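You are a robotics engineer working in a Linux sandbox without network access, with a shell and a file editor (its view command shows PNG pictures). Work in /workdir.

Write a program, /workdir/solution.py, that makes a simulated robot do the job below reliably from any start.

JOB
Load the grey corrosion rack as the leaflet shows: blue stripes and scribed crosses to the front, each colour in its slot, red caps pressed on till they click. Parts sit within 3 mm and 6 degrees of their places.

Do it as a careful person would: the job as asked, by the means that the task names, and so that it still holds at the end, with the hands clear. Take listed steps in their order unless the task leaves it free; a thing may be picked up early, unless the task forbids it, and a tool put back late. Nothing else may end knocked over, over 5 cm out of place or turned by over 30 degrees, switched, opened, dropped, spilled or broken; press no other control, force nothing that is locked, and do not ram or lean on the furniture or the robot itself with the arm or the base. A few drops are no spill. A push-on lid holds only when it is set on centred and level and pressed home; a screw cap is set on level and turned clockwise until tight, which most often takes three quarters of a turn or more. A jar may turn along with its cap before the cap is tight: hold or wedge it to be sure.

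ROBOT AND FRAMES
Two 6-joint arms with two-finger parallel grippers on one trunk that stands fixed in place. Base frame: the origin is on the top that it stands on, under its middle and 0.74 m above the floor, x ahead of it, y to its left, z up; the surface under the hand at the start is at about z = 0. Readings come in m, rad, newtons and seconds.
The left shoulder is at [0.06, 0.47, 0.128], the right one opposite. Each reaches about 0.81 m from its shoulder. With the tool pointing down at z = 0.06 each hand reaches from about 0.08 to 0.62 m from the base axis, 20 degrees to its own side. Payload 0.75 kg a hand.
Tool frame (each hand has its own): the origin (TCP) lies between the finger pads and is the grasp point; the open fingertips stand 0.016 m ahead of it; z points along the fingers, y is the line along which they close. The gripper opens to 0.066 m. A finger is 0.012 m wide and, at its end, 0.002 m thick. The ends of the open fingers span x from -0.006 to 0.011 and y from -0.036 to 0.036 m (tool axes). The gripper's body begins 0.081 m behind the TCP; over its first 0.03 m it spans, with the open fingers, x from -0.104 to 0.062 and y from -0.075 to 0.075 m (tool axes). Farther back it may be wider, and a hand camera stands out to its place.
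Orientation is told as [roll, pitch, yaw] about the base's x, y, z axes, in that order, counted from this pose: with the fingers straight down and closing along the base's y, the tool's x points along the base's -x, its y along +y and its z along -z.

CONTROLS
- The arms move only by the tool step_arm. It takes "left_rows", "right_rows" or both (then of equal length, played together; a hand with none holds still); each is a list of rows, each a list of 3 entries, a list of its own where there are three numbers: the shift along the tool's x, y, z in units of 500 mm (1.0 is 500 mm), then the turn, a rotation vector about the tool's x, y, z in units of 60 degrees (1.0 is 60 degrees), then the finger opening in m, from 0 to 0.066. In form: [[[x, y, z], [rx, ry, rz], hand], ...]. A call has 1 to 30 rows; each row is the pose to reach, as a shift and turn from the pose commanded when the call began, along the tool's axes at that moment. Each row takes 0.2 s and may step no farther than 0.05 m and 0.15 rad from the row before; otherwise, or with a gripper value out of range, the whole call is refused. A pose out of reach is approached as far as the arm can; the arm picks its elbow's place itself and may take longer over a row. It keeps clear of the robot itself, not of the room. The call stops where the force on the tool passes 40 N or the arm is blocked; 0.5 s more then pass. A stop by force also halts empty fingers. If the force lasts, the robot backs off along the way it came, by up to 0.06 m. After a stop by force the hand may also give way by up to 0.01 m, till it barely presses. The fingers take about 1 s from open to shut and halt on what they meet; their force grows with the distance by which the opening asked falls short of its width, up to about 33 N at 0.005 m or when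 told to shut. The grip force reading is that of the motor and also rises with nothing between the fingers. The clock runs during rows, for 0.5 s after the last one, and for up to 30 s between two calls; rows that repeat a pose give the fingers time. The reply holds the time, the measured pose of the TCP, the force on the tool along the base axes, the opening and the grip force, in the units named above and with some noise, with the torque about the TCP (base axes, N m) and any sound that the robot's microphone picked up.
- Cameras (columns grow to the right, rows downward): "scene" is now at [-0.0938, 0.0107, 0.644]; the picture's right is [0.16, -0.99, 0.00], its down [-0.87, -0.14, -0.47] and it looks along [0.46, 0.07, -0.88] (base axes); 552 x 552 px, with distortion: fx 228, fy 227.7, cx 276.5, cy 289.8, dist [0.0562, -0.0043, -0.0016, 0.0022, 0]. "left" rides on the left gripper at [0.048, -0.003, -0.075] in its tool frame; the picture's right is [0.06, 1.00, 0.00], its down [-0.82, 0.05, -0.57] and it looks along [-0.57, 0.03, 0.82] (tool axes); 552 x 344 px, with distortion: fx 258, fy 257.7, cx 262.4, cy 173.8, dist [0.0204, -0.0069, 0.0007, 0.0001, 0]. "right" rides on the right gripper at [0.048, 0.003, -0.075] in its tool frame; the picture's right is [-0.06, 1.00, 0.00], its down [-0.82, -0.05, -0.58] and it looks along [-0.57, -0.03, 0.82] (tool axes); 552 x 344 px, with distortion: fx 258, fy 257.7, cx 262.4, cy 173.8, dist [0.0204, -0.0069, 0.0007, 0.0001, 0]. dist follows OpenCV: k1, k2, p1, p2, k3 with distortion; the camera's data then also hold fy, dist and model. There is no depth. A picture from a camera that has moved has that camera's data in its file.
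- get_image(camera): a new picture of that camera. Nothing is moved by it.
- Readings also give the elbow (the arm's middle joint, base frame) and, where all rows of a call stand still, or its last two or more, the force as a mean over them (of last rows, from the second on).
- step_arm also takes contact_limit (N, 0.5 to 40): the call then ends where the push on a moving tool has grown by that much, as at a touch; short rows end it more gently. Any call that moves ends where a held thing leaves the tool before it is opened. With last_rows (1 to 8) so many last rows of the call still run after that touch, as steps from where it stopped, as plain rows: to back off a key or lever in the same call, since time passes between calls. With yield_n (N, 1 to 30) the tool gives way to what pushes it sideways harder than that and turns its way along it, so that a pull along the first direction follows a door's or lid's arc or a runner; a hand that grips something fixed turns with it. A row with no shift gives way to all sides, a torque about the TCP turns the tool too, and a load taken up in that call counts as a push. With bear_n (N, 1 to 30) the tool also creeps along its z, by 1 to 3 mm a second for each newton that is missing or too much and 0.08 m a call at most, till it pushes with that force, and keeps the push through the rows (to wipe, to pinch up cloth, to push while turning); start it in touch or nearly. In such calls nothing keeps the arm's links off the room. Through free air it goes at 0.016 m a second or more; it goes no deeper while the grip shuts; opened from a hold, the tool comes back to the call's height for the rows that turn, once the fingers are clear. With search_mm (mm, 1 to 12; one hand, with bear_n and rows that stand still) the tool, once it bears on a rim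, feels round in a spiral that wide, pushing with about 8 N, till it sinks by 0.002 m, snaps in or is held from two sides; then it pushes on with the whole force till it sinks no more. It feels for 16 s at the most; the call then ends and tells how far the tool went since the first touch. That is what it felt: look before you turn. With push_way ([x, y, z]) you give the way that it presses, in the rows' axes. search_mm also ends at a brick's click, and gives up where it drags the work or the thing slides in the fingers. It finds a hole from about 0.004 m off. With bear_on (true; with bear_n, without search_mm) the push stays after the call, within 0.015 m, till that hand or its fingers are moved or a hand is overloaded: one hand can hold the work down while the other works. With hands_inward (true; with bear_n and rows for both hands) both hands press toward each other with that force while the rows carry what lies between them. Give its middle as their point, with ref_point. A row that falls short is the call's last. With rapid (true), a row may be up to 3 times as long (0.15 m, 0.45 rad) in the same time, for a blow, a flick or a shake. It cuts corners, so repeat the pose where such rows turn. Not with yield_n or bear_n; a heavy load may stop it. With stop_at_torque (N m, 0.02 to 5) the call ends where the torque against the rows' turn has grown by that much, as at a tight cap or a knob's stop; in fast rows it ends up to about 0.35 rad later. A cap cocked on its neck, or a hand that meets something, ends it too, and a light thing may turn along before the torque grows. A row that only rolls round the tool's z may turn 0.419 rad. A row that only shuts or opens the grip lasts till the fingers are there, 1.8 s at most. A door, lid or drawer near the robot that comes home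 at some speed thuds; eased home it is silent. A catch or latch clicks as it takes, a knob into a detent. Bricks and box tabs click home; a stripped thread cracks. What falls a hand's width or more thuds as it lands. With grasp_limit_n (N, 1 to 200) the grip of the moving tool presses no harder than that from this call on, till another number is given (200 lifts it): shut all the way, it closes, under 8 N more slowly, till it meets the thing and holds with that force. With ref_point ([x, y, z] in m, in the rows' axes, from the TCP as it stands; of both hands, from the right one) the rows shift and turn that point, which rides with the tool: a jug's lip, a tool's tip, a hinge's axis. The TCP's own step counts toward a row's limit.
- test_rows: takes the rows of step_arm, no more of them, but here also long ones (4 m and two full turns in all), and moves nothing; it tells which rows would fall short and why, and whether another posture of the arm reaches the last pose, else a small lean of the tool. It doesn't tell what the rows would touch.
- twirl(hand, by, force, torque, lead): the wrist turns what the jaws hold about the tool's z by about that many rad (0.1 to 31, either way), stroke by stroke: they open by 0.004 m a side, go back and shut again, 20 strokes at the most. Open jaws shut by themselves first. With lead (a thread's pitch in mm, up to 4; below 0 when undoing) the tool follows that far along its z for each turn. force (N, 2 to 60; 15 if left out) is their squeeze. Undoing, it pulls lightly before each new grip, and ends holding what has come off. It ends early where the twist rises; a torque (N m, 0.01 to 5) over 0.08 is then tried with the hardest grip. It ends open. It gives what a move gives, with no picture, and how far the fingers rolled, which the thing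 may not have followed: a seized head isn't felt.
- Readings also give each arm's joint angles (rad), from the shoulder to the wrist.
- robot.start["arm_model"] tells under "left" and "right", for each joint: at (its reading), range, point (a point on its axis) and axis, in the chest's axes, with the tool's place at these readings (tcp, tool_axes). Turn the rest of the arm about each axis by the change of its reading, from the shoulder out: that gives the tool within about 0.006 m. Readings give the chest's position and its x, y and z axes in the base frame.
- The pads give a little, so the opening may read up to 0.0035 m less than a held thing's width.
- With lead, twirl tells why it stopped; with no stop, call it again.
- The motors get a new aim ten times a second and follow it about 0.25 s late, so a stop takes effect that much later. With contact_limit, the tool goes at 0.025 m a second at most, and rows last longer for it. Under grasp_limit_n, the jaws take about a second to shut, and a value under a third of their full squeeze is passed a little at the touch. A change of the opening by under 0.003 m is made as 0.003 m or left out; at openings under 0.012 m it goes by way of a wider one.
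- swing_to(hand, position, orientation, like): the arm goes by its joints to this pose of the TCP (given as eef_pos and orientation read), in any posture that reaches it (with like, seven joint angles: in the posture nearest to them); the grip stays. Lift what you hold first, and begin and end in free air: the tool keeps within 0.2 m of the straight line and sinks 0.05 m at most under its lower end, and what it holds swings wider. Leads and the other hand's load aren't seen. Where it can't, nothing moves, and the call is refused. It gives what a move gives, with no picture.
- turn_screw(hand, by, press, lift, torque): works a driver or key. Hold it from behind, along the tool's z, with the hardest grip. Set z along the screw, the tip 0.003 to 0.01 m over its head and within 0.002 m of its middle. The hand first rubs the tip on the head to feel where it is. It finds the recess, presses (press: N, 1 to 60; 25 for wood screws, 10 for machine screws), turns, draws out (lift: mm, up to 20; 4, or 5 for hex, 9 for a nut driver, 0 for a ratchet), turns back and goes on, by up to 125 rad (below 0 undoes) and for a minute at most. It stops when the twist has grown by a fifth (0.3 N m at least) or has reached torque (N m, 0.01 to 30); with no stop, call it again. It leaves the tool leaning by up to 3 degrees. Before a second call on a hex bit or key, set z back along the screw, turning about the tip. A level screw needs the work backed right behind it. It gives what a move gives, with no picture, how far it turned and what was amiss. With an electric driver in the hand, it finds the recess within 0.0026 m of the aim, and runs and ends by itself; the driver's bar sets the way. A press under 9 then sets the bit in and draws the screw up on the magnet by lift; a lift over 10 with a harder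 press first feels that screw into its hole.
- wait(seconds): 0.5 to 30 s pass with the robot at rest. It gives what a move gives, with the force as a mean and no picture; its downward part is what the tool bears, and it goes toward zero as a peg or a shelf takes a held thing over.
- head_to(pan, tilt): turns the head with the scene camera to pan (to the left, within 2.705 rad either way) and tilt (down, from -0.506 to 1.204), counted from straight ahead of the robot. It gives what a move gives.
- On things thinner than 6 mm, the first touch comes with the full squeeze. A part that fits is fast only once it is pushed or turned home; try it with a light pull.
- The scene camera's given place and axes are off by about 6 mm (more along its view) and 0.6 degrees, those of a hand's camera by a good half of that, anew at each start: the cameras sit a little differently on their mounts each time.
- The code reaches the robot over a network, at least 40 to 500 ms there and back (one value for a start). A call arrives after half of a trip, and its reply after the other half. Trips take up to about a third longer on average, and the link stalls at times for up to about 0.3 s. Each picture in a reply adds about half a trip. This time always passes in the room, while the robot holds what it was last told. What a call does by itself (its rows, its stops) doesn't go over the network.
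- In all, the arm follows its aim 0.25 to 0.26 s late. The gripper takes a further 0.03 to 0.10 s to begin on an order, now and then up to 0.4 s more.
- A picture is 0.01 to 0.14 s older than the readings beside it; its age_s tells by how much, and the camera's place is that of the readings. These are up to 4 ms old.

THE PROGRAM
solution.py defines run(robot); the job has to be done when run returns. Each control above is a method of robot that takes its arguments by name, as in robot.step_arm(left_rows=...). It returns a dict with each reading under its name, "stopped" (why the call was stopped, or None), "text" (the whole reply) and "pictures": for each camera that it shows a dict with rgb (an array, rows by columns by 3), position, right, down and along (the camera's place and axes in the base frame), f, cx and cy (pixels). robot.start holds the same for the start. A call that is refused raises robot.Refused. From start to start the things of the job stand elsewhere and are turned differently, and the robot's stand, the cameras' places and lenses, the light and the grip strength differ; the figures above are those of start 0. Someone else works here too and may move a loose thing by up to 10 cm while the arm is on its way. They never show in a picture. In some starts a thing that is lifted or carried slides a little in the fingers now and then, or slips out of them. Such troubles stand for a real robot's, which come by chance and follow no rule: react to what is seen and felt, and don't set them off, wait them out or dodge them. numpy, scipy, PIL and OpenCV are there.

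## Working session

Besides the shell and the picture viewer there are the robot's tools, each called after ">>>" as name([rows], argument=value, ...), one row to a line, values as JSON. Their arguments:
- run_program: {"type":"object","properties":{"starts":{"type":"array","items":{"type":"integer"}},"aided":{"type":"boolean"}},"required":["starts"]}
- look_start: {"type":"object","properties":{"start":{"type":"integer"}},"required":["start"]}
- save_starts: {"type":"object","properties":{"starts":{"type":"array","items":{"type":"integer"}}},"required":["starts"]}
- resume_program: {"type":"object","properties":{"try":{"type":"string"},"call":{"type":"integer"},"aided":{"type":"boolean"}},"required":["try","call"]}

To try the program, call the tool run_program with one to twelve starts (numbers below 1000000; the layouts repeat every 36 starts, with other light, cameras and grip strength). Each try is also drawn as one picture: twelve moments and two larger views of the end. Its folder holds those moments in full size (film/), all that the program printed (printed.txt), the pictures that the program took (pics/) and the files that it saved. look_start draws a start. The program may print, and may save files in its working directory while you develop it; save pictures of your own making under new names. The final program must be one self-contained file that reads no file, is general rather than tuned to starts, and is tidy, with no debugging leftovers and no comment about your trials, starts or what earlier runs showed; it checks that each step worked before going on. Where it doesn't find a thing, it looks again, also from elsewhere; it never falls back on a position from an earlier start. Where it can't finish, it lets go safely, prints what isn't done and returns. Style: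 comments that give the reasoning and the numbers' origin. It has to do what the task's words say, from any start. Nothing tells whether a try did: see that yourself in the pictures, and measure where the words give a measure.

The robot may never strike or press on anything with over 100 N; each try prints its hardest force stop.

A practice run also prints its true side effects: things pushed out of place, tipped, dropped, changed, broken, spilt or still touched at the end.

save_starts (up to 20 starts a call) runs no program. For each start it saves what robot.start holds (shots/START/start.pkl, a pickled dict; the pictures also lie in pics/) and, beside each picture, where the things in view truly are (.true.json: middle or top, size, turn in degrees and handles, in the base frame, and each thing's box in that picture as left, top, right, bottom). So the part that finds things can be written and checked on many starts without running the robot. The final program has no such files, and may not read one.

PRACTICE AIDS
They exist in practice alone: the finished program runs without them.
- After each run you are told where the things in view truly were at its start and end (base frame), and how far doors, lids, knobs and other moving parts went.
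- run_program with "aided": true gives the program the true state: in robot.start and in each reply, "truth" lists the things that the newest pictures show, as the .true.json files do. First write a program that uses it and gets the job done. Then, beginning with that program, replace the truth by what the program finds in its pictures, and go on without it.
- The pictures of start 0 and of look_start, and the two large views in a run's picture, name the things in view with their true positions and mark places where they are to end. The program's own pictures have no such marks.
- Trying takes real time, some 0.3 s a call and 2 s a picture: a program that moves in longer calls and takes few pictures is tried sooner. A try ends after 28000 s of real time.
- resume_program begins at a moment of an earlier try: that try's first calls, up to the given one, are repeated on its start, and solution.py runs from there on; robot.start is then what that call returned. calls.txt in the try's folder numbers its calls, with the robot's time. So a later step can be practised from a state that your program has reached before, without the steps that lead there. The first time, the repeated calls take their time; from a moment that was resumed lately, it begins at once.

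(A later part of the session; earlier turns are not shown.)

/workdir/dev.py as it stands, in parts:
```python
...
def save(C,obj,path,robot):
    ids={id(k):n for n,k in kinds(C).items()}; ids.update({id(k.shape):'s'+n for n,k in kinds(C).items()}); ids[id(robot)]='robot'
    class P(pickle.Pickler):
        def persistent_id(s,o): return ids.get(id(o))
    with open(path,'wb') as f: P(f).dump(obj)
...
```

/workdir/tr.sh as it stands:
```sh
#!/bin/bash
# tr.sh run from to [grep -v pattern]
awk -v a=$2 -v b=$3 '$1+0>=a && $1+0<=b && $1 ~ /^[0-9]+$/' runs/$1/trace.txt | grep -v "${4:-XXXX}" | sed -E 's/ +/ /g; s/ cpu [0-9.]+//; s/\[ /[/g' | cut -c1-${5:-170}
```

```bash
cd /workdir && cat src/p2_arm.py
```

```text
from p1_geometry import *


# ----------------------------------------------------------------------------------------------
# Moving one arm precisely in spite of its soft joints
# ----------------------------------------------------------------------------------------------

# Each joint behaves like a spring with dry friction: it rests below its aim in proportion to the
# gravity torque, and trails it by a fixed band in the direction in which it last turned. The
# figures (rad per N m, rad) come from comparing aims with joint readings.
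SAG = np.array([0, 2.25, 1.7, 0, 4, 0]) * 1e-3
BAND = np.array([2, 4, 6.5, 3, 3.5, 3]) * 1e-3
BAND_PER_TORQUE = np.array([0, 1.1, 0, 0, 0, 0]) * 1e-3
STIFFNESS = np.array([43, 265, 227, 10.45, 37.1, 10.4])       # N m per rad
WIDE_OPEN = 0.066
CAUGHT = 2              # a held thing that stops the arm so often is caught, and must not be dragged on


class Arm:
    def __init__(self, robot, hand):
        self.robot, self.hand = robot, hand
        # Calibration: joint offsets, joint flex per N m, camera mount error, shift of the base.
        self.errors = np.zeros(21)
        self.held, self.grasp, self.load, self.clicked = None, None, 0.0, False
        self.watching = False               # whether its camera is trained on the other hand's work
        self.stops = 0                      # how often it was stopped since it last took something
        self.trim = np.zeros((2, 6))        # what this arm's sag and bands differ by from the above
        self.mount = None                   # the camera's nominal pose in the tool frame
        self.tied = np.eye(4)               # error of the tool's pose when the held thing was measured
        self.read(robot.start)
        self.aim, self.opening, self.anchored = self.q.copy(), WIDE_OPEN, False

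    def read(self, reply):
        """Take in the readings. The TCP's pose has more digits than the joints, so use both."""
        get = lambda name: np.array(reply[f"{self.hand}_{name}"], float)
        q = get("joint angles")[[0, 1, 3, 4, 5, 6]] * JOINT_SIGN[self.hand]
        R = Rotation.from_euler("xyz", get("orientation")).as_matrix() @ FINGERS_DOWN
        T = forward(self.hand, q)
        weight = 1 / np.repeat([1e-4, 4e-4], 3)
        miss = np.r_[get("eef_pos") - T[:3, 3], vector_of(R @ T[:3, :3].T)] * weight
        J = jacobian(self.hand, q) * weight[:, None]
        self.q = q + np.linalg.solve(J.T @ J + np.eye(6) / 5e-4 ** 2, J.T @ miss)
        self.T, self.gap, self.reply = self.true_pose(self.q), float(get("opening")), reply
        self.clicked |= any(word in str(reply.get("heard")) for word in ("snap", "click"))

    def true_pose(self, q, errors=None):
        """Where the TCP truly is at these joint readings."""
        e = self.errors if errors is None else errors
        flex = e[6:12] * gravity_torque(self.hand, q, self.load)
        return shifted(forward(self.hand, q + e[:6] + flex), e[18:21])

    def camera_pose(self, q, errors=None):
        e = self.errors if errors is None else errors
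        return nudged(self.true_pose(q, e) @ self.mount, e[12:18])

    def solutions(self, T, margin=0.08):
        """Joint readings at which the TCP truly is at T."""
        e = self.errors
        found = [q - e[:6] for q in postures(self.hand, shifted(T, -e[18:21]))]
        return [q - e[6:12] * gravity_torque(self.hand, q, self.load) for q in found
                if np.all(q > JOINT_LOW + margin) and np.all(q < JOINT_HIGH - margin)]

    def solve(self, T, near):
        found = [q for q in self.solutions(T, 0.02) if np.abs(q - near).max() < 1.0]
        if not found:
            raise Trouble(f"the {self.hand} arm cannot reach that far")
        return min(found, key=lambda q: np.abs(q - near).sum())

    def lag(self, q):
        """Where the joints rest relative to their aim, and the friction band round that."""
        torque = gravity_torque(self.hand, q)
        extra = (gravity_torque(self.hand, q, self.load) - torque) / STIFFNESS
        return self.trim + [SAG * torque + extra, BAND + BAND_PER_TORQUE * np.abs(torque)]

    def command(self, control, aim, **arguments):
        try:
            reply = control(**arguments)
        except self.robot.Refused as refusal:
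            raise Trouble(f"a move of the {self.hand} arm was refused: {refusal}") from None
        self.read(reply)
        why = reply["stopped"] or "out of reach" in reply["text"] and "a row was out of its reach"
        self.aim, self.anchored = aim, not why
        if why:
            self.aim, self.stops = self.q - self.lag(self.q)[0], self.stops + 1
            raise Trouble(f"the {self.hand} arm was stopped: {why}")

    def send(self, aims, opening=None, **options):
        """Take the motors through the given aims. A row may go 0.05 m and 0.15 rad."""
        def rows_between(a, b):
            if not exceeds(difference(forward(self.hand, a), forward(self.hand, b)), 48, 8.3):
                return [b]
            return rows_between(a, (a + b) / 2) + rows_between((a + b) / 2, b)

        aims = [q for pair in zip([self.aim] + aims, aims) for q in rows_between(*pair)]
        self.opening = self.opening if opening is None else opening
        for k in range(0, len(aims), 30):
            start, part = forward(self.hand, self.aim), aims[k:k + 30]
            steps = [difference(start, forward(self.hand, q)) for q in part]
            rows = [[list(x[:3] / 0.5), list(x[3:] / (60 * DEG)), float(self.opening)] for x in steps]
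            self.command(self.robot.step_arm, part[-1], **{self.hand + "_rows": rows}, **options)

    def follow(self, path, rest=True, learn=False):
        """Lead each joint along the path by its friction band. To rest, the aims then go back to
        the middle of the bands, where the joints do not creep on. What a move through free air
        misses by can serve to trim sag and bands."""
        before, lead, aims = self.q, np.zeros(6), []
        for q in path:
            sag, band = self.lag(q)
            lead, before = np.clip(lead + (q - before) / 0.0015, -1, 1), q
            aims.append(q - sag + band * lead)
        self.send(aims + [aims[-1], aims[-1], path[-1] - sag] * rest)
        if learn:
            miss = np.clip(self.q - path[-1], -0.006, 0.006)
            self.trim = np.clip(self.trim + 0.2 * miss * [np.abs(lead), -lead], [-1.5 * BAND, -0.5 * BAND], 1.5 * BAND)

    def line(self, T, step=0.012, point=(0, 0, 0), **options):
        """Straight to T, in steps of at most `step` a row that shorten towards the end.
        Shoulder and elbow jump rather than turn by less than 3 or 4 mrad; so they then stay as
        they are, and the wrist brings `point` (tool axes) over its place instead."""
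        x = difference(self.T, T)
        rows = int(max(np.linalg.norm(x[:3]) / step, np.linalg.norm(x[3:]) / 0.08) * 1.4) + 1
        path = [self.q]
        for s in np.arange(1, rows + 1) / rows:
            path.append(self.solve(nudged(self.T, x * (1 - (1 - s) ** 1.4)), path[-1]))
        path = np.array(path[1:])
        still = np.abs(path - self.q).max(0) < (0, 0.003, 0.004, 0, 0, 0)
        if still.any():
            J = jacobian(self.hand, self.q)
            J[:3] += np.cross(J[3:].T, self.T[:3, :3] @ point).T
            J /= np.array([0.3 * MM, 0.3 * MM, 2 * MM, 0.01, 0.01, 0.01])[:, None]
            left_out = (path - self.q)[:, still]
            path[:, ~still] += np.linalg.lstsq(J[:, ~still], J[:, still] @ left_out.T, rcond=0.01)[0].T
            path[:, still] -= left_out
        self.follow(path, **options)

    def settle(self, T, points, tolerance, slack):
        """Go to T, and again till these points (tool axes) are over their places. A height that
        is within the slack is kept, so that the coarse shoulder need not move once more.
        Returns False if the hand has come down on something; in free air it ends 5 mm high at most."""
        rise = 0.0
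        for attempt in range(5):
            self.line(shifted(T, UP * rise), point=np.mean(points, 0), learn=True)
            miss = apply(self.T, points) - apply(T, points)
            if miss[:, 2].mean() > 8 * MM:
                return False
            level = abs(miss[:, 2].mean()) < slack
            if level and np.hypot(*miss.T[:2]).max() < tolerance * (1 + attempt / 4):
                break
            rise = miss[:, 2].mean() * level
        return True

    def glide(self, corners):
        """Through free air, straight in joint space from each of the postures to the next."""
        path = [self.q]
        for a, b in zip([self.q] + corners, corners):
            poses = [forward(self.hand, q) for q in np.linspace(a, b, 6)]
            steps = np.array([difference(*pair) for pair in zip(poses, poses[1:])]).reshape(-1, 2, 3)
            # The lead over friction takes up some of the way that a row may go.
            rows = int(5 * (np.linalg.norm(steps, axis=2) / (0.038, 0.125)).max()) + 1
            shares = (np.arange(rows + 1) + 0.5) / rows if rows > 2 else np.arange(1, rows + 1) / rows
            path += [a + (b - a) * share for share in shares.clip(0, 1)]
        self.follow(path[1:], rest=False)
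        if np.linalg.norm(self.T[:3, 3] - self.true_pose(path[-1])[:3, 3]) > 0.008:
            self.anchor(self.solve(self.true_pose(path[-1]), self.q))

    def wipe(self, step):
        """Bear down lightly on what lies just below the hand, and then move along this step."""
        path = [self.solve(shifted(self.T, step * share), self.q) for share in np.linspace(-0.3, 1, 28).clip(0)]
        self.send([q - self.lag(q)[0] for q in path], bear_n=6, push_way=list(-self.T[2, :3]))
        self.anchor(self.q)

    def give(self):
        """How far the hand yields upwards per newton: from 0.15 mm near its base to over 1 mm."""
        return (jacobian(self.hand, self.q)[2] ** 2 / STIFFNESS).sum()

    def anchor(self, q):
        """Rows count from the pose last commanded, which is unknown at the start and after a stop.
        A swing to a posture close by makes it known."""
        aim = q - self.lag(q)[0]
        T = forward(self.hand, aim)
        self.command(self.robot.swing_to, aim, hand=self.hand, position=list(T[:3, 3]),
                     orientation=list(Rotation.from_matrix(T[:3, :3] @ FINGERS_DOWN).as_euler("xyz")),
                     like=list(np.insert(aim * JOINT_SIGN[self.hand], 2, 0.0)))

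    def fingers(self, opening, **options):
        self.send([self.aim] * 2, opening, **options)

    def grips(self, width):
        """The pads give, so the opening reads about 1 mm less than the width of what they hold."""
        return abs(self.gap + 0.7 * MM - width) < 2.5 * MM and self.gap > 0.5 * MM

    def relax(self):
        """Aim at where the arm is, so that it neither presses nor springs when it lets go."""
        self.send([self.q - self.lag(self.q)[0]])
```

```bash
cd /workdir && ./tr.sh 043_start66 560 680 'fit' 200 | grep -v 'look_round\|track_down\|relocate\|choose\|fingers [0-9]* ->' | head -80
```

```text
 562 1110 recognise green panel 1.20 [280.5 376.8 1. ] [-1. 0.2 0. ]
 562 1110 recognise green panel 1.28 [207.4 389.8 1. ] [1. -0.1 0. ]
 562 1110 recognise green panel 0.92 [201.3 389.2 1. ] [0.9 -0.4 0. ]
 562 1110 make_out green panel 0.86 [241.6 385.1 20.2] [0.89, -0.11, 0.43]
 562 1110 MOVE left green panel [208. 389. 4.] -> [283. 344. 15.] cost 13.8 (g6.0 pick 2.5 put 5.3) slant 60 cam low open 64 depth 17 q [-0.4 -0.2 2.4 0. 1. -0.3] [-1.3 -0.4 2.9 1.5 0.9 -2.4]
 566 1129 look_again green panel -> True
 567 1131 line [0.4 -0.8 0.5] 5mrad gap 66.0 ~
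 568 1134 line [-1. 1.2 0.5] 5mrad gap 66.0 
 569 1135 line [-0.1 -0.4 0. ] 3mrad gap 66.0 
 570 1138 line [1. -0.7 5.1] 12mrad gap 66.0 
 572 1141 line [1.8 -0.7 0. ] 5mrad gap 49.1 ~
 576 1153 PRINT Trying again, as the green panel was taken by the wrong end.
 576 1153 RECOVER
 579 1163 line [-0.2 0.9 1.9] 10mrad gap 49.1 
 582 1168 line [1.4 1.2 -1.5] 10mrad gap 64.1 ~
 592 1191 inspect green panel -> False
 592 1191 PRINT Trying again, as the green panel is not where it was.
 592 1191 RECOVER
 596 1203 recognise green panel 1.76 [219.8 20.7 1. ] [-0.2 1. -0. ]
 605 1223 recognise green panel 1.91 [208.7 95.7 1. ] [0.2 -1. -0. ]
 605 1223 recognise green panel 1.79 [220.2 21.4 1. ] [-0.2 1. 0. ]
 605 1223 recognise green panel 1.92 [208.6 95.8 1.1] [0.2 -1. 0. ]
 605 1223 make_out green panel 0.95 [214.8 58.6 0.9] [-0.16, 0.99, 0.0]
 605 1223 MOVE left green panel [284. 275. 1.] -> [283. 344. 15.] cost 18.4 (g6.4 pick 5.2 put 6.8) slant 60 cam high open 64 depth 17 q [-1.1 -0.3 2.8 1. 0.4 -1.6] [-1.3 -0.4 2.9 1.5 0.9 0.7]
 609 1242 look_again green panel -> True
 610 1244 line [-1. -0.4 -1.4] 9mrad gap 64.1 ~
 611 1246 !! step_arm stopped in row 6 (left hand): the force on the tool passed its limit at 44 N (the readings are from after the stop); the commanded pose is now the measured one None
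 611 1246 line [-2. 1.3 2.2] 44mrad gap 64.4 
 611 1246 PRINT Trying again, as the left arm was stopped: stopped in row 6 (left hand): the force on the tool passed its limit at 44 N (the readings are from after the stop); the commanded pose is no
 611 1246 RECOVER
 616 1254 MOVE left green panel [284. 274. 3.] -> [283. 344. 15.] cost 21.6 (g6.4 pick 4.4 put 6.8) slant 60 cam high open 64 depth 17 q [-1.1 -0.3 2.8 1. 0.4 -1.6] [-1.3 -0.4 2.9 1.5 0.9 0.7]
 620 1265 look_again green panel -> True
 621 1267 line [0.3 0.3 -0.8] 6mrad gap 64.1 ~
 622 1269 !! step_arm stopped in row 7 (left hand): the force on the tool passed its limit at 46 N (the readings are from after the stop); the commanded pose is now the measured one None
 622 1269 line [-1.5 0.4 1.8] 38mrad gap 64.4 
 622 1269 PRINT Trying again, as the left arm was stopped: stopped in row 7 (left hand): the force on the tool passed its limit at 46 N (the readings are from after the stop); the commanded pose is no
 622 1269 RECOVER
 627 1276 MOVE left green panel [283. 274. 3.] -> [283. 344. 15.] cost 25.4 (g6.4 pick 4.2 put 6.8) slant 60 cam high open 64 depth 17 q [-1.1 -0.3 2.8 1. 0.4 -1.6] [-1.3 -0.4 2.9 1.5 0.9 0.7]
 631 1288 look_again green panel -> True
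 632 1289 line [-1.8 0.4 -2.4] 7mrad gap 64.1 ~
 633 1291 !! step_arm stopped in row 5 (left hand): the force on the tool passed its limit at 48 N (the readings are from after the stop); the commanded pose is now the measured one None
 633 1291 line [-3.8 1.8 2.2] 49mrad gap 64.4 
 633 1291 PRINT Trying again, as the left arm was stopped: stopped in row 5 (left hand): the force on the tool passed its limit at 48 N (the readings are from after the stop); the commanded pose is no
 633 1291 RECOVER
 638 1299 MOVE left green panel [284. 274. 3.] -> [283. 344. 15.] cost 29.4 (g6.4 pick 4.2 put 6.8) slant 60 cam high open 64 depth 17 q [-1.1 -0.3 2.8 1. 0.4 -1.6] [-1.3 -0.4 2.9 1.5 0.9 0.7]
 642 1310 look_again green panel -> True
 643 1312 line [-0.7 -1. -0.7] 10mrad gap 64.1 ~
 644 1314 line [-1.8 1. 0.9] 8mrad gap 64.1 
 645 1316 line [-1.2 0.6 0.3] 14mrad gap 64.5 
 646 1318 line [-0.8 -0.3 -0.2] 2mrad gap 64.4 
 647 1319 !! step_arm stopped in row 4 (left hand): the force on the tool passed its limit at 60 N (the readings are from after the stop); the commanded pose is now the measured one None
 647 1319 line [-0.4 -0.4 6.9] 15mrad gap 64.4 
 647 1319 PRINT Trying again, as the left arm was stopped: stopped in row 4 (left hand): the force on the tool passed its limit at 60 N (the readings are from after the stop); the commanded pose is no
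 647 1319 RECOVER
 652 1327 MOVE left yellow panel [347. 340. 15.] -> [356. 520. 15.] cost 0.2 (g0.0 pick 0.1 put 0.1) slant 0 cam high open 28 depth 17 q [-0.4 -0. 2.1 0. 1. 1.2] [0.2 -0.1 2.2 0. 1. -1.3]
 656 1339 look_again yellow panel -> True
 657 1341 line [3.1 -1.2 -2.3] 14mrad gap 27.7 ~
 658 1344 line [1.5 -0.4 -2.3] 4mrad gap 27.7 
 659 1346 line [0.3 -1.5 -1.8] 8mrad gap 27.7 
 660 1347 line [2.1 -1.1 -0.1] 9mrad gap 27.7 
 661 1349 line [-0.3 -0.2 0.4] 4mrad gap 27.7 
 663 1353 line [0. -0.2 0.5] 4mrad gap 1.0 ~
 668 1363 measure_held -> False
 669 1366 line [-2.3 0.2 -2.3] 10mrad gap 1.0 
 670 1368 line [0.8 1.1 0.1] 6mrad gap 1.0 
 671 1370 line [-0.2 0.1 -0.1] 3mrad gap 1.0 
 672 1372 line [-1.1 -0.2 -1.8] 4mrad gap 1.0 
 673 1374 line [1.8 -2.8 -1. ] 3mrad gap 1.0 
 674 1376 line [0.9 -0.1 0.2] 4mrad gap 1.0 
 675 1378 line [1.1 -0.3 0.6] 8mrad gap 1.0 
 678 1380 measure_held -> the stand is not where it was
 678 1380 PRINT Trying again, as the stand is not where it was.
 678 1380 RECOVER
```

View /workdir/runs/043_start66/ov/0609.jpg

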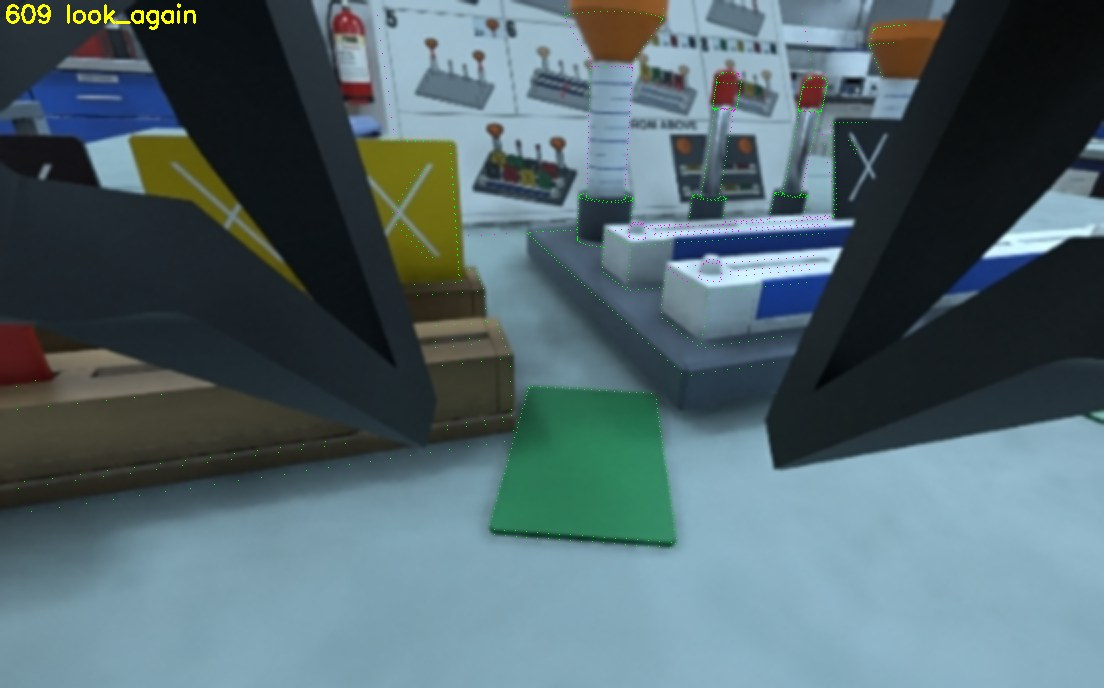

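```bash
cd /workdir && ./tr.sh 043_start66 680 1010 'fit' 150 | grep -v 'look_round\|track_down\|relocate\|choose\|fingers [0-9]* ->\| line \|RECOVER\|recognise\|!! step' | cut -c1-150 | head -100
```

```text
 685 1394 inspect stand -> True
 685 1394 MOVE left yellow panel [217. 384. 134.] -> [350. 188. 29.] cost 4.7 (g0.0 pick 0.0 put 3.2) slant 2 cam low open 28 depth 5 q 0 [-0.8 0.2 1.
 690 1409 measure_held -> False
 700 1426 measure_held -> False
 706 1435 sits yellow panel 0.84 askew False cross [1.09, 2.7]
 706 1435 verify yellow panel -> None
 706 1435 MOVE left green panel [284. 274. 3.] -> [286. 342. 16.] cost 31.2 (g6.4 pick 4.0 put 4.8) slant 60 cam high open 64 depth 17 q [-1.1 -0.3 2.
 710 1449 look_again green panel -> True
 712 1453 PRINT Trying again, as the left arm was stopped: stopped in row 6 (left hand): the force on the tool passed its limit at 48 N (the readings 
 718 1468 MOVE left yellow panel [353. 399. 16.] -> [359. 519. 16.] cost 0.2 (g0.0 pick 0.1 put 0.1) slant 0 cam high open 28 depth 17 q [-0.3 -0.1 2.
 722 1479 look_again yellow panel -> True
 731 1497 measure_held -> False
 739 1511 measure_held -> False
 745 1518 sits yellow panel 0.93 askew False cross [nan, nan]
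 745 1518 verify yellow panel -> None
 745 1518 MOVE left green panel [283. 274. 3.] -> [350. 339. 16.] cost 20.3 (g6.4 pick 4.1 put 2.3) slant 60 cam high open 64 depth 17 q [-1.1 -0.3 2.
 749 1531 look_again green panel -> True
 753 1539 PRINT Trying again, as the left arm was stopped: stopped in row 5 (left hand): the force on the tool passed its limit at 62 N (the readings 
 758 1547 MOVE left green panel [283. 275. 3.] -> [350. 339. 16.] cost 24.3 (g6.4 pick 4.1 put 2.3) slant 60 cam high open 64 depth 17 q [-1.1 -0.3 2.
 762 1557 look_again green panel -> True
 766 1565 PRINT Trying again, as the left arm was stopped: stopped in row 4 (left hand): the force on the tool passed its limit at 58 N (the readings 
 771 1573 MOVE left green panel [283. 274. 3.] -> [350. 339. 16.] cost 28.3 (g6.4 pick 4.1 put 2.3) slant 60 cam high open 64 depth 17 q [-1.1 -0.3 2.
 775 1583 look_again green panel -> True
 777 1588 PRINT Trying again, as the left arm was stopped: stopped in row 7 (left hand): the force on the tool passed its limit at 43 N (the readings 
 782 1595 MOVE left green panel [283. 274. 3.] -> [350. 339. 16.] cost 32.3 (g6.4 pick 4.1 put 2.3) slant 60 cam high open 64 depth 17 q [-1.1 -0.3 2.
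 786 1606 look_again green panel -> True
 789 1612 PRINT Trying again, as the left arm was stopped: stopped in row 3 (left hand): the force on the tool passed its limit at 61 N (the readings 
 802 1656 shove green panel -> None
 806 1661 inspect green panel -> True
 814 1693 shove green panel -> None
 817 1701 inspect green panel -> True
 827 1737 shove green panel -> None
 830 1740 inspect green panel -> True
 837 1772 shove green panel -> None
 840 1775 inspect green panel -> True
 849 1819 shove green panel -> None
 853 1825 inspect green panel -> True
 855 1847 shove green panel -> the left arm was stopped: a row was out of its reach
 855 1847 PRINT Trying again, as the left arm was stopped: a row was out of its reach.
 857 1848 REFUSED swing_to it found no way there; nothing moved
 857 1848 PRINT Trying again, as a move of the right arm was refused: it found no way there; nothing moved.
 868 1890 shove green panel -> None
 868 1890 MOVE left yellow panel [360. 518. 16.] -> [287. 65. 31.] cost 0.1 (g0.0 pick 0.1 put 0.0) slant 0 cam high open 28 depth 15 q [0.2 -0.1 2.2 
 874 1904 look_again yellow panel -> True
 884 1925 measure_held -> False
 892 1939 measure_held -> False
 898 1948 sits yellow panel 0.75 askew False cross [nan, 2.85]
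 898 1948 verify yellow panel -> None
 898 1948 MOVE left red panel [293. 462. 16.] -> [285. 126. 31.] cost 0.2 (g0.0 pick 0.1 put 0.0) slant 0 cam high open 28 depth 15 q [-0.1 -0.3 2.4 0
 902 1956 look_again red panel -> True
 910 1970 measure_held -> False
 918 1984 measure_held -> False
 924 1994 sits red panel 0.70 askew False cross [nan, 2.64]
 924 1994 verify red panel -> None
 924 1994 MOVE left black panel [357. 460. 16.] -> [285. 186. 31.] cost 0.8 (g0.2 pick 0.2 put 0.3) slant 20 cam low open 28 depth 15 q [-0.3 -0. 2.2 
 929 2007 look_again black panel -> True
 938 2022 measure_held -> True
 947 2038 measure_held -> False
 953 2047 sits black panel 0.83 askew False cross [nan, 2.63]
 953 2047 verify black panel -> None
 961 2073 sits cap 0.85 askew False
 961 2073 verify cap -> None
 961 2073 sits cap 0.87 askew False
 961 2073 verify cap -> None
 961 2073 sits funnel 0.00 askew False
 964 2079 sits funnel 0.43 askew False
 967 2083 sits funnel 0.50 askew False
 970 2090 sits funnel 0.43 askew False
 970 2090 make_out funnel 0.67 [431. 212.3 122.1] [-0.03, -0.14, 0.99] seat askew
 970 2090 verify funnel -> the funnel is not home in its seat
 970 2090 review -> the funnel is not home in its seat
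 970 2090 PRINT Trying again, as the funnel is not home in its seat.
 970 2090 MOVE left funnel [432. 217. 86.] -> [432. 209. 85.] cost 0.0 (g0.0 pick 0.0 put 0.0) slant 0 cam high open 66 depth 38 q [-0.7 0.4 1.3 0.1 1
 975 2107 look_again funnel -> True
 975 2107 PRINT Trying again, as the funnel lies otherwise than it seemed.
 975 2107 MOVE left funnel [436. 215. 86.] -> [432. 209. 85.] cost 0.0 (g0.0 pick 0.0 put 0.0) slant 0 cam high open 66 depth 38 q [-0.7 0.3 1.4 0.2 1
 979 2111 look_again funnel -> True
 990 2129 measure_held -> False
 996 2141 sits tube 0.30 askew False
 999 2145 sits tube 0.26 askew False
1001 2147 sits tube 0.32 askew False
1003 2149 sits tube 0.27 askew False
1003 2149 make_out tube 0.60 [478.6 135.7 109.8] [0.26, -0.96, -0.14]
1003 2149 verify tube -> the tube is not home in its seat
1003 2149 measure_held -> the tube is not home in its seat
1003 2149 PRINT Trying again, as the tube is not home in its seat.
1004 2160 MOVE left funnel [433. 207. 88.] -> [440. 280. 0.] cost 1.5 (g0.0 pick 0.0 put 0.0) slant 1 cam high open 66 depth 0 q 0 [-0.5 0.3 1.7 0. 1.
1008 2163 measure_held -> False
```

```bash
cd /workdir && ./tr.sh 043_start66 540 562 'fit' 200 | grep -v 'track_down\|relocate\|choose\|fingers [0-9]* ->' | head -30; grep -n "INJECT" runs/043_start66/trace.txt
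```

```text
 540 1064 look_again green panel -> True
 541 1066 line [0.1 0.5 -1. ] 2mrad gap 27.6 ~
 542 1068 line [0.2 -0.4 -0.7] 3mrad gap 27.6 
 544 1073 line [0.5 -0.5 2.1] 2mrad gap 1.0 ~
 545 1075 line [0.6 -2.3 3.4] 1mrad gap 1.0 ~
 545 1075 INJECT green panel [290. 386. 147.] [3. -15. 46.]
 547 1078 PRINT Trying again, as TEST drop of the panel.
 547 1078 RECOVER
 552 1091 recognise green panel 1.38 [278.6 400.3 1. ] [-1. -0.2 -0. ]
 562 1110 recognise green panel 1.20 [280.5 376.8 1. ] [-1. 0.2 0. ]
 562 1110 recognise green panel 1.28 [207.4 389.8 1. ] [1. -0.1 0. ]
 562 1110 recognise green panel 0.92 [201.3 389.2 1. ] [0.9 -0.4 0. ]
 562 1110 make_out green panel 0.86 [241.6 385.1 20.2] [0.89, -0.11, 0.43]
 562 1110 look_round green panel -> 0.86
 562 1110 MOVE left green panel [208. 389. 4.] -> [283. 344. 15.] cost 13.8 (g6.0 pick 2.5 put 5.3) slant 60 cam low open 64 depth 17 q [-0.4 -0.2 2.4 0. 1. -0.3] [-1.3 -0.4 2.9 1.5 0.9 -2.4]
730: 462  883 INJECT black panel [356. 460. 135.] [ 1.  1. 38.]
813: 518 1005 INJECT green panel [291. 318.  98.] [  7. -24.   2.]
842: 545 1075 INJECT green panel [290. 386. 147.] [  3. -15.  46.]
```

```bash
cd /workdir && ls runs/043_start66/ov | awk -F. '$1>=953 && $1<=980' | tr '\n' ' '; cat ovw.sh; cat src/p7_bench.py | sed -n 1,330p
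```

```text
0953.jpg 0960.jpg 0961.jpg 0964.jpg 0967.jpg 0970.jpg 0975.jpg 0979.jpg #!/bin/bash
# ovw.sh RUN from to [width]
grep "INJECT\|MOVE\|PRINT\|!!\|make_out\|shove\|PRESS" runs/$1/trace.txt | awk -v a=$2 -v b=$3 '$1>=a && $1<=b' | sed -E 's/ +/ /g; s/ q [\[0].*//; s/PRINT Trying again, as/>>/; s/\. / /g; s/\.\]/]/g; s/\[ /[/g' | cut -c1-${4:-130}
from p6_plan import *


# ----------------------------------------------------------------------------------------------
# The bench: what is known of it, and how the robot looks at it and moves over it
# ----------------------------------------------------------------------------------------------

FOUND = 0.45            # share of a model's edge points that must lie on edges in the picture
CERTAIN = 0.62          # a share that the edges of other things do not reach by chance
SURE = 0.65             # score of recognise(): true finds reach 0.8 to 2, chance ones about 0.4
SCENE_DOUBT = 8 * MM    # the scene camera has 3 mm a pixel, and is corrected on the rack alone
TALLEST = 0.12          # a tube in the tray
# Expected size of the errors of an arm: joint offsets, flex, camera mount, base.
ERROR_SPREAD = np.r_[[0.03] * 6, np.array([1, 1, 2, 10, 10, 1]) * 1e-3, [3 * MM] * 3, [0.006] * 3, [1.5 * MM] * 3]



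class Bench:
    def __init__(self, robot):
        self.robot = robot
        self.arms = [Arm(robot, hand) for hand in SIDE]
        self.things, self.mounts = [], Thing(MOUNTS, STANDING)
        self.lost = []          # things that are not where they were thought to be
        self.floor = TALLEST    # while some thing's place is unknown, the hands keep above this
        self.scene_error = np.zeros(6)
        self.table_colour = {}
        self.sources = []       # the seats in which the parts come

    def all(self, kind):
        return [thing for thing in self.things if thing.kind is kind]

    def occupant(self, seat):
        return next((thing for thing in self.things if thing.seat is seat), None)

    def other(self, arm):
        return self.arms[arm is self.arms[0]]

    def resting(self):
        return [t for t in self.things if not isinstance(t.carrier, Arm)]

    def obstacles(self):
        return self.resting() + [self.mounts]

    # ---- moving ------------------------------------------------------------------------------

    def room(self, arm, *others):
        """What the arm has to keep clear of, with the other arm also in these postures."""
        other = self.other(arm)
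        limbs = [part for q in (other.q, *others) for part in body(other, q)]
        return Room(self.obstacles() + limbs + [other.held] * bool(other.held), self.floor)

    def anchor_arms(self):
        """A stop of either arm changes the commanded poses of both. Returns whether there was one."""
        stopped = not all(arm.anchored for arm in self.arms)
        for arm in self.arms * stopped:
            arm.anchor(arm.q)
        return stopped

    def travel(self, arm, goal, first=True):
        """If there is no free way, the arm backs out, and then the other one makes room."""
        arm.watching = False
        if np.abs(goal - arm.q).max() < 0.02:
            return
        corners = route(arm, goal, self.room(arm))
        if corners is None:
            arm.follow(next(escapes(arm, self.room(arm)), [arm.q]), rest=False)
            corners = route(arm, goal, self.room(arm))
        if corners is None and first:
            self.travel(self.other(arm), parked(self.other(arm)), first=False)
            corners = route(arm, goal, self.room(arm))
        if corners is None:
            raise Trouble(f"the {arm.hand} arm has no free way")
        arm.glide(corners)

    def park(self, *arms):
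        for arm in arms or sorted(self.arms, key=lambda a: -a.T[1, 3] * SIDE[a.hand]):
            self.travel(arm, parked(arm))

    def face(self, arm, points, distances, elevation, ways=(), busy=(), stay=0.0, used=()):
        """Bring the hand's camera to where it sees the points, looking down at about that angle
        and towards one of these headings, and from none of the places `used` already. The other
        arm is going to be in the postures `busy`."""
        other = self.other(arm)
        middle, room = points.mean(0), self.room(arm, *ladder(other, other.q)[::-3], *busy)
        sight = Room([t for t in self.obstacles() if t.kind is not MOUNTS]
                     + [part for q in busy[-1:] or [None] for part in body(other, q)])
        options = [(strain(q) + 0.3 * np.abs(q - arm.q).sum(), q, eye)
                   for q, eye in viewpoints(arm, middle, distances, range(-10, 50, 12), (0, 60, -60))]
        eye = apply(arm.T, CAMERA)
        if stay and angle(middle - eye, arm.T[:3, :3] @ SIGHT) < 0.25 and np.linalg.norm(middle - eye) < 1.2 * max(distances):
            options.append((-stay, arm.q, eye))
        ranked = []
        for cost, q, eye in options:
            cost += ((np.pi / 2 - angle(eye - middle, UP) - elevation * DEG) / 0.25) ** 2
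            cost += 10 * np.linalg.norm(eye - middle)
            cost += 6 * min([1 - np.cos(heading(middle - eye) - way) for way in ways], default=0)
            cost += sum(8 * np.exp(-(angle(eye - middle, place - middle) / 0.3) ** 2) for place in used)
            ranked.append((cost, q, eye))
        best, limit, opening = None, np.inf, arm.gap if arm.held else WIDE_OPEN
        for cost, q, eye in sorted(ranked, key=lambda option: option[0]):
            if cost >= limit:
                break
            if room.spare(arm, q, opening, TRAVEL_ROOM + 5 * MM, arm.held) > TRAVEL_ROOM:
                cost += 10 * (sight.hidden(points, eye) | blind(apply(inv(arm.true_pose(q)), points))).mean()
                best, limit = (q, cost) if cost < limit else (best, limit)
        if best is not None:
            self.travel(arm, best)
            if arm.gap < opening - 4 * MM:
                arm.fingers(opening)
        return best is not None

    # ---- pictures ----------------------------------------------------------------------------

    def view(self, arm=None):
        return self.views([arm])[0]

    def views(self, arms):
        """The joints creep on for a moment after a move, so the readings are taken anew."""
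        reply = self.robot.wait(seconds=0.5)
        for arm in self.arms:
            arm.read(reply)
        return [self.picture(arm) for arm in arms]

    def picture(self, arm):
        """A picture from the arm's camera, or the scene camera, with the camera's true place."""
        name = arm.hand if arm else "scene"
        view = View(self.robot.get_image(camera=name)["pictures"][name])
        limbs = [part for other in self.arms if other is not arm for part in body(other)]
        if arm:
            # The place that comes with the picture is 1 to 2 mm off the TCP's reading in the base
            # frame, so only the camera's direction is taken from it, once.
            if arm.mount is None:
                turn = forward(arm.hand, arm.q)[:3, :3].T @ view.T[:3, :3]
                arm.mount = pose(turn, CAMERA - (0, 3 * MM * SIDE[arm.hand], 0))
            view.T = arm.camera_pose(arm.q)
            view.mask_fingers(arm.T, arm.gap, 2)
            view.limbs = limbs
        else:
            view.T = nudged(view.T, self.scene_error)
            view.free = ~view.covered_by(limbs, 4)
        uv = np.mgrid[0:view.width:8, 0:view.height:8].reshape(2, -1).T
        x, y, _ = view.on_level(uv, 0).T
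        bare = (view.sees(uv) & (0.1 < x) & (x < 0.7) & (np.abs(y) < 0.5)
                & ~view.lookup(view.covered_by(self.things + limbs, 6), uv))
        if bare.sum() > 60 or name not in self.table_colour:
            self.table_colour[name] = np.median(view.lookup(view.rgb, uv[bare] if bare.any() else uv), 0)
        view.set_colours(self.table_colour[name])
        return view

    def align(self, view, base, spread):
        """Correct the camera's place so that the base shows where it is known to be. Far from the
        rack the two arms can disagree by 10 mm, which is too much for the fit alone."""
        T, group = base.T, group_of(base, self.things)
        settle = lambda: fit([view], group, self.things, view.T, spread, (2, 1.5, 1.5))[0]
        share, near = settle(), base.T
        if share < FOUND + 0.1 and len(view.edges_of(base, self.things)[0]) > 60:
            search(view, group, self.things, 15 * MM)
            if settle() < max(share + 0.15, FOUND):
                base.T = near
        view.T = T @ inv(base.T) @ view.T
        base.T = T

    def confirm(self, views, thing, reach):
        """Find a resting thing within reach of where it is thought to be, or leave it there.
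        Returns whether it was found, or None if too little of it would show."""
        group, start = group_of(thing, self.things), thing.T
        shown = [sum(len(view.edges_of(t, self.things)[0]) for t in group) for view in views]
        view = views[np.argmax(shown)]
        if max(shown) < min(40, len(thing.shape.points) / 2):
            return None
        if reach > 3 * MM:
            swivel = np.clip(reach / thing.shape.radius, 0, 0.3)
            round_thing = thing.kind.turned and abs(start[2, 2]) > 0.9
            search(view, group, self.things, reach, [0] if round_thing else np.linspace(-swivel, swivel, 7))
        share = fit(views, group, self.things, at(*thing.middle), ON_LEVEL)[0]
        if share < FOUND or thing.kind in VIVID and coverage(view, thing, self.things) < 0.25:
            thing.T = start
            return False
        thing.doubt = 0.005 * np.linalg.norm(thing.middle - view.eye)
        return True

    # ---- calibration -------------------------------------------------------------------------

    def calibration_postures(self, arm, count):
        """Views of the rack, each chosen to tell the most that the earlier ones have not told."""
        room, options = self.room(arm), []
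        for q, _ in viewpoints(arm, self.rack.middle, (0.27, 0.33), (-20, 0, 20, 40), (0, 70, -70, 130, -130)):
            if room.spare(arm, q, WIDE_OPEN, 0.04) > 0.025:
                camera = lambda e: nudged(arm.true_pose(q, e) @ at(*CAMERA), e[12:18])
                rack = lambda e: camera(e * 0) @ inv(camera(e)) @ self.rack.T
                J = np.array([difference(self.rack.T, rack(e)) for e in np.diag(ERROR_SPREAD) * 1e-3]) * 1e3
                J /= spread(0.5, 0.15)
                options.append((q, J @ J.T))
        known, chosen = np.eye(len(ERROR_SPREAD)), []
        while options and len(chosen) < count:
            q, gain = options.pop(np.argmax([np.linalg.slogdet(known + gain)[1] for _, gain in options]))
            known += gain
            chosen.append(q)
        return sorted(chosen, key=lambda q: q[5])

    def adjust(self, sightings, start):
        """The arms' errors and the rack's place that explain all sightings of the rack best
        (Gauss-Newton in units of the expected sizes; a sighting that is far out counts less)."""
        def unpack(x):
            return (start @ at(x[0] * 0.03, x[1] * 0.03, 0, x[2] * 0.05),
                    dict(zip(self.arms, x[3:].reshape(2, -1) * ERROR_SPREAD)))

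        def misses(x):
            rack, errors = unpack(x)
            return np.concatenate([
                weight @ difference(arm.camera_pose(q, errors[arm]) @ seen, rack)
                for arm, q, seen, weight in sightings])

        x, trust = np.zeros(3 + 2 * len(ERROR_SPREAD)), 1.0
        for _ in range(4):
            miss = misses(x)
            J = np.array([misses(x + step) - miss for step in np.eye(len(x)) * 1e-4]).T / 1e-4
            step = np.linalg.solve((J.T * trust) @ J + np.eye(len(x)), -(J.T * trust) @ miss - x)
            x += step
            trust = np.repeat(1 / (1 + ((miss + J @ step).reshape(-1, 6) ** 2).mean(1) / 4), 6)
        self.rack.T, errors = unpack(x)
        for arm in self.arms:
            arm.errors = errors[arm]
            arm.read(arm.reply)
        return misses(x).reshape(-1, 6)

    def sighting(self, arm, q, view):
        """The rack's pose in the camera's frame, and the weights for it, or None."""
        rack, expected = self.rack, self.rack.T
        view.T = arm.camera_pose(q)
        for yaw in (0, 4, -4, 8, -8):
            search(view, [rack], self.things, 0.06, np.array([yaw - 1, yaw + 1]) * DEG)
            share, information = fit([view], [rack], self.things, rack.T, spread(15, 4), (12, 9, 6, 4, 3, 2, 1.5, 1.5))
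            seen, rack.T = inv(view.T) @ rack.T, expected
            if share > 0.65:
                # The model of the arm is itself good to about 0.25 mm and 0.06 degrees.
                error = np.linalg.inv(information + np.eye(6)) + np.diag(spread(0.25, 0.06) ** 2)
                return arm, q, seen, np.linalg.cholesky(np.linalg.inv(error)).T
        return None

    def calibrate(self):
        """The joints read up to 3 degrees off, but in a way that a few constants describe. These
        follow from looking at the rack in several postures."""
        start, sightings = self.rack.T, []
        for arm in self.arms:
            pending, count = [], len(sightings)
            for q in self.calibration_postures(arm, 7):
                corners = route(arm, q, self.room(arm))
                if corners:
                    arm.glide(corners)
                    arm.relax()
                    view = self.view(arm)
                    pending.append((arm.q, view))
            # Each sighting makes the others easier to find, so those that fail get a second turn.
            for _ in range(2):
                for q, view in list(pending):
                    found = self.sighting(arm, q, view)
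                    if found:
                        sightings.append(found)
                        pending = [entry for entry in pending if entry[1] is not view]
                        if len(sightings) - count in (1, 3):
                            self.adjust(sightings, start)
            if len(sightings) - count < 4:
                raise Trouble(f"the {arm.hand} camera saw too little of the rack")
            self.adjust(sightings, start)
            self.park(arm)
        self.rack.doubt = 1 * MM

    # ---- finding everything ------------------------------------------------------------------

    def add(self, kind, seat=None):
        thing = Thing(kind, STANDING)
        if seat:
            thing.put(seat.pose(), seat.carrier, seat)
            self.sources.append(seat)
        thing.doubt = SCENE_DOUBT
        self.things.append(thing)
        return thing

    def pick_out(self, view, thing):
        """Find the thing in a scene picture; if it does not show clearly, it counts as lost."""
        score, T, carrier = (discover(view, thing, self.things) or [(0, at(x=0.35), None)])[0]
        thing.put(T, carrier)
        if score < SURE:
            self.drop(thing)
        return score

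    def find_rack(self, view):
        self.rack = self.add(RACK)
        if self.pick_out(view, self.rack) < SURE:
            raise Trouble("the rack is not to be seen")
        # The leaflet stands behind the rack; its middle is about 0.27 m back and 0.14 m up.
        leaflet = self.add(LEAFLET)
        recognise(view, leaflet, self.things, view.project(apply(self.rack.T, (0.27, 0, 0.14)))[0], 0.16)
        self.rack.doubt = leaflet.doubt = 0.02

    def find_parts(self, view):
        self.tray = self.add(TRAY)
        for kind, spots, rim in ((ROD, TRAY_RODS, 27.4), (TUBE, TRAY_TUBES, 24.6)):
            for xy in spots:
                self.add(kind, socket(kind, self.tray, xy, TRAY_TOP, rim))
        self.sources += [socket(FUNNEL, self.tray, xy, TRAY_TOP, 35) for xy in TRAY_FUNNELS]
        self.pick_out(view, self.tray)
        self.stand = self.add(STAND)
        for xy in product(STAND_ROWS, SLOT_Y):
            seat = self.add(PANEL, socket(PANEL, self.stand, xy, 13, 30)).seat
            seat.entries.append(seat.home._replace(local=seat.home.local @ at(yaw=np.pi)))
        self.pick_out(view, self.stand)
        for kind in (BAR, BAR, FUNNEL, FUNNEL, CAP, CAP):
            self.pick_out(view, self.add(kind))

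    def survey(self, tilt):
        self.things, self.lost, self.sources, self.floor = [], [], [], TALLEST
        self.scene_error = np.zeros(6)
        for arm in self.arms:
            arm.errors = np.zeros(len(ERROR_SPREAD))
            arm.anchor(arm.q)
        self.park()
        self.robot.head_to(pan=0.0, tilt=tilt)
        self.find_rack(self.view())
        seen = self.rack.T
        self.calibrate()
        true, self.rack.T, view = self.rack.T, seen, self.view()
        if not self.stayed(view, self.rack):
            raise Trouble("the rack was moved while the arms were measured on it")
        # Correct the scene camera by where the rack truly is (its errors: 6 mm and 0.6 degrees).
        nominal = view.T
        fit([view], [self.rack], self.things, view.T, spread(8, 0.8), (6, 4, 3, 2, 1.5, 1.5), true)
        view.T, self.rack.T = true @ inv(self.rack.T) @ view.T, true
        self.scene_error = difference(nominal, view.T)
```

```bash
cd /workdir && python - <<'E'
from PIL import Image
ims=[Image.open(f'runs/043_start66/ov/{n}.jpg') for n in ('0961','0967','0970','0979')]
w,h=ims[0].size
W=Image.new('RGB',(w*3//2,h*3//2))
for i,m in enumerate(ims): W.paste(m.resize((w*3//4,h*3//4)),((i%2)*w*3//4,(i//2)*h*3//4))
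W.save('v/a.png')
E
```

```text
(no output)
```

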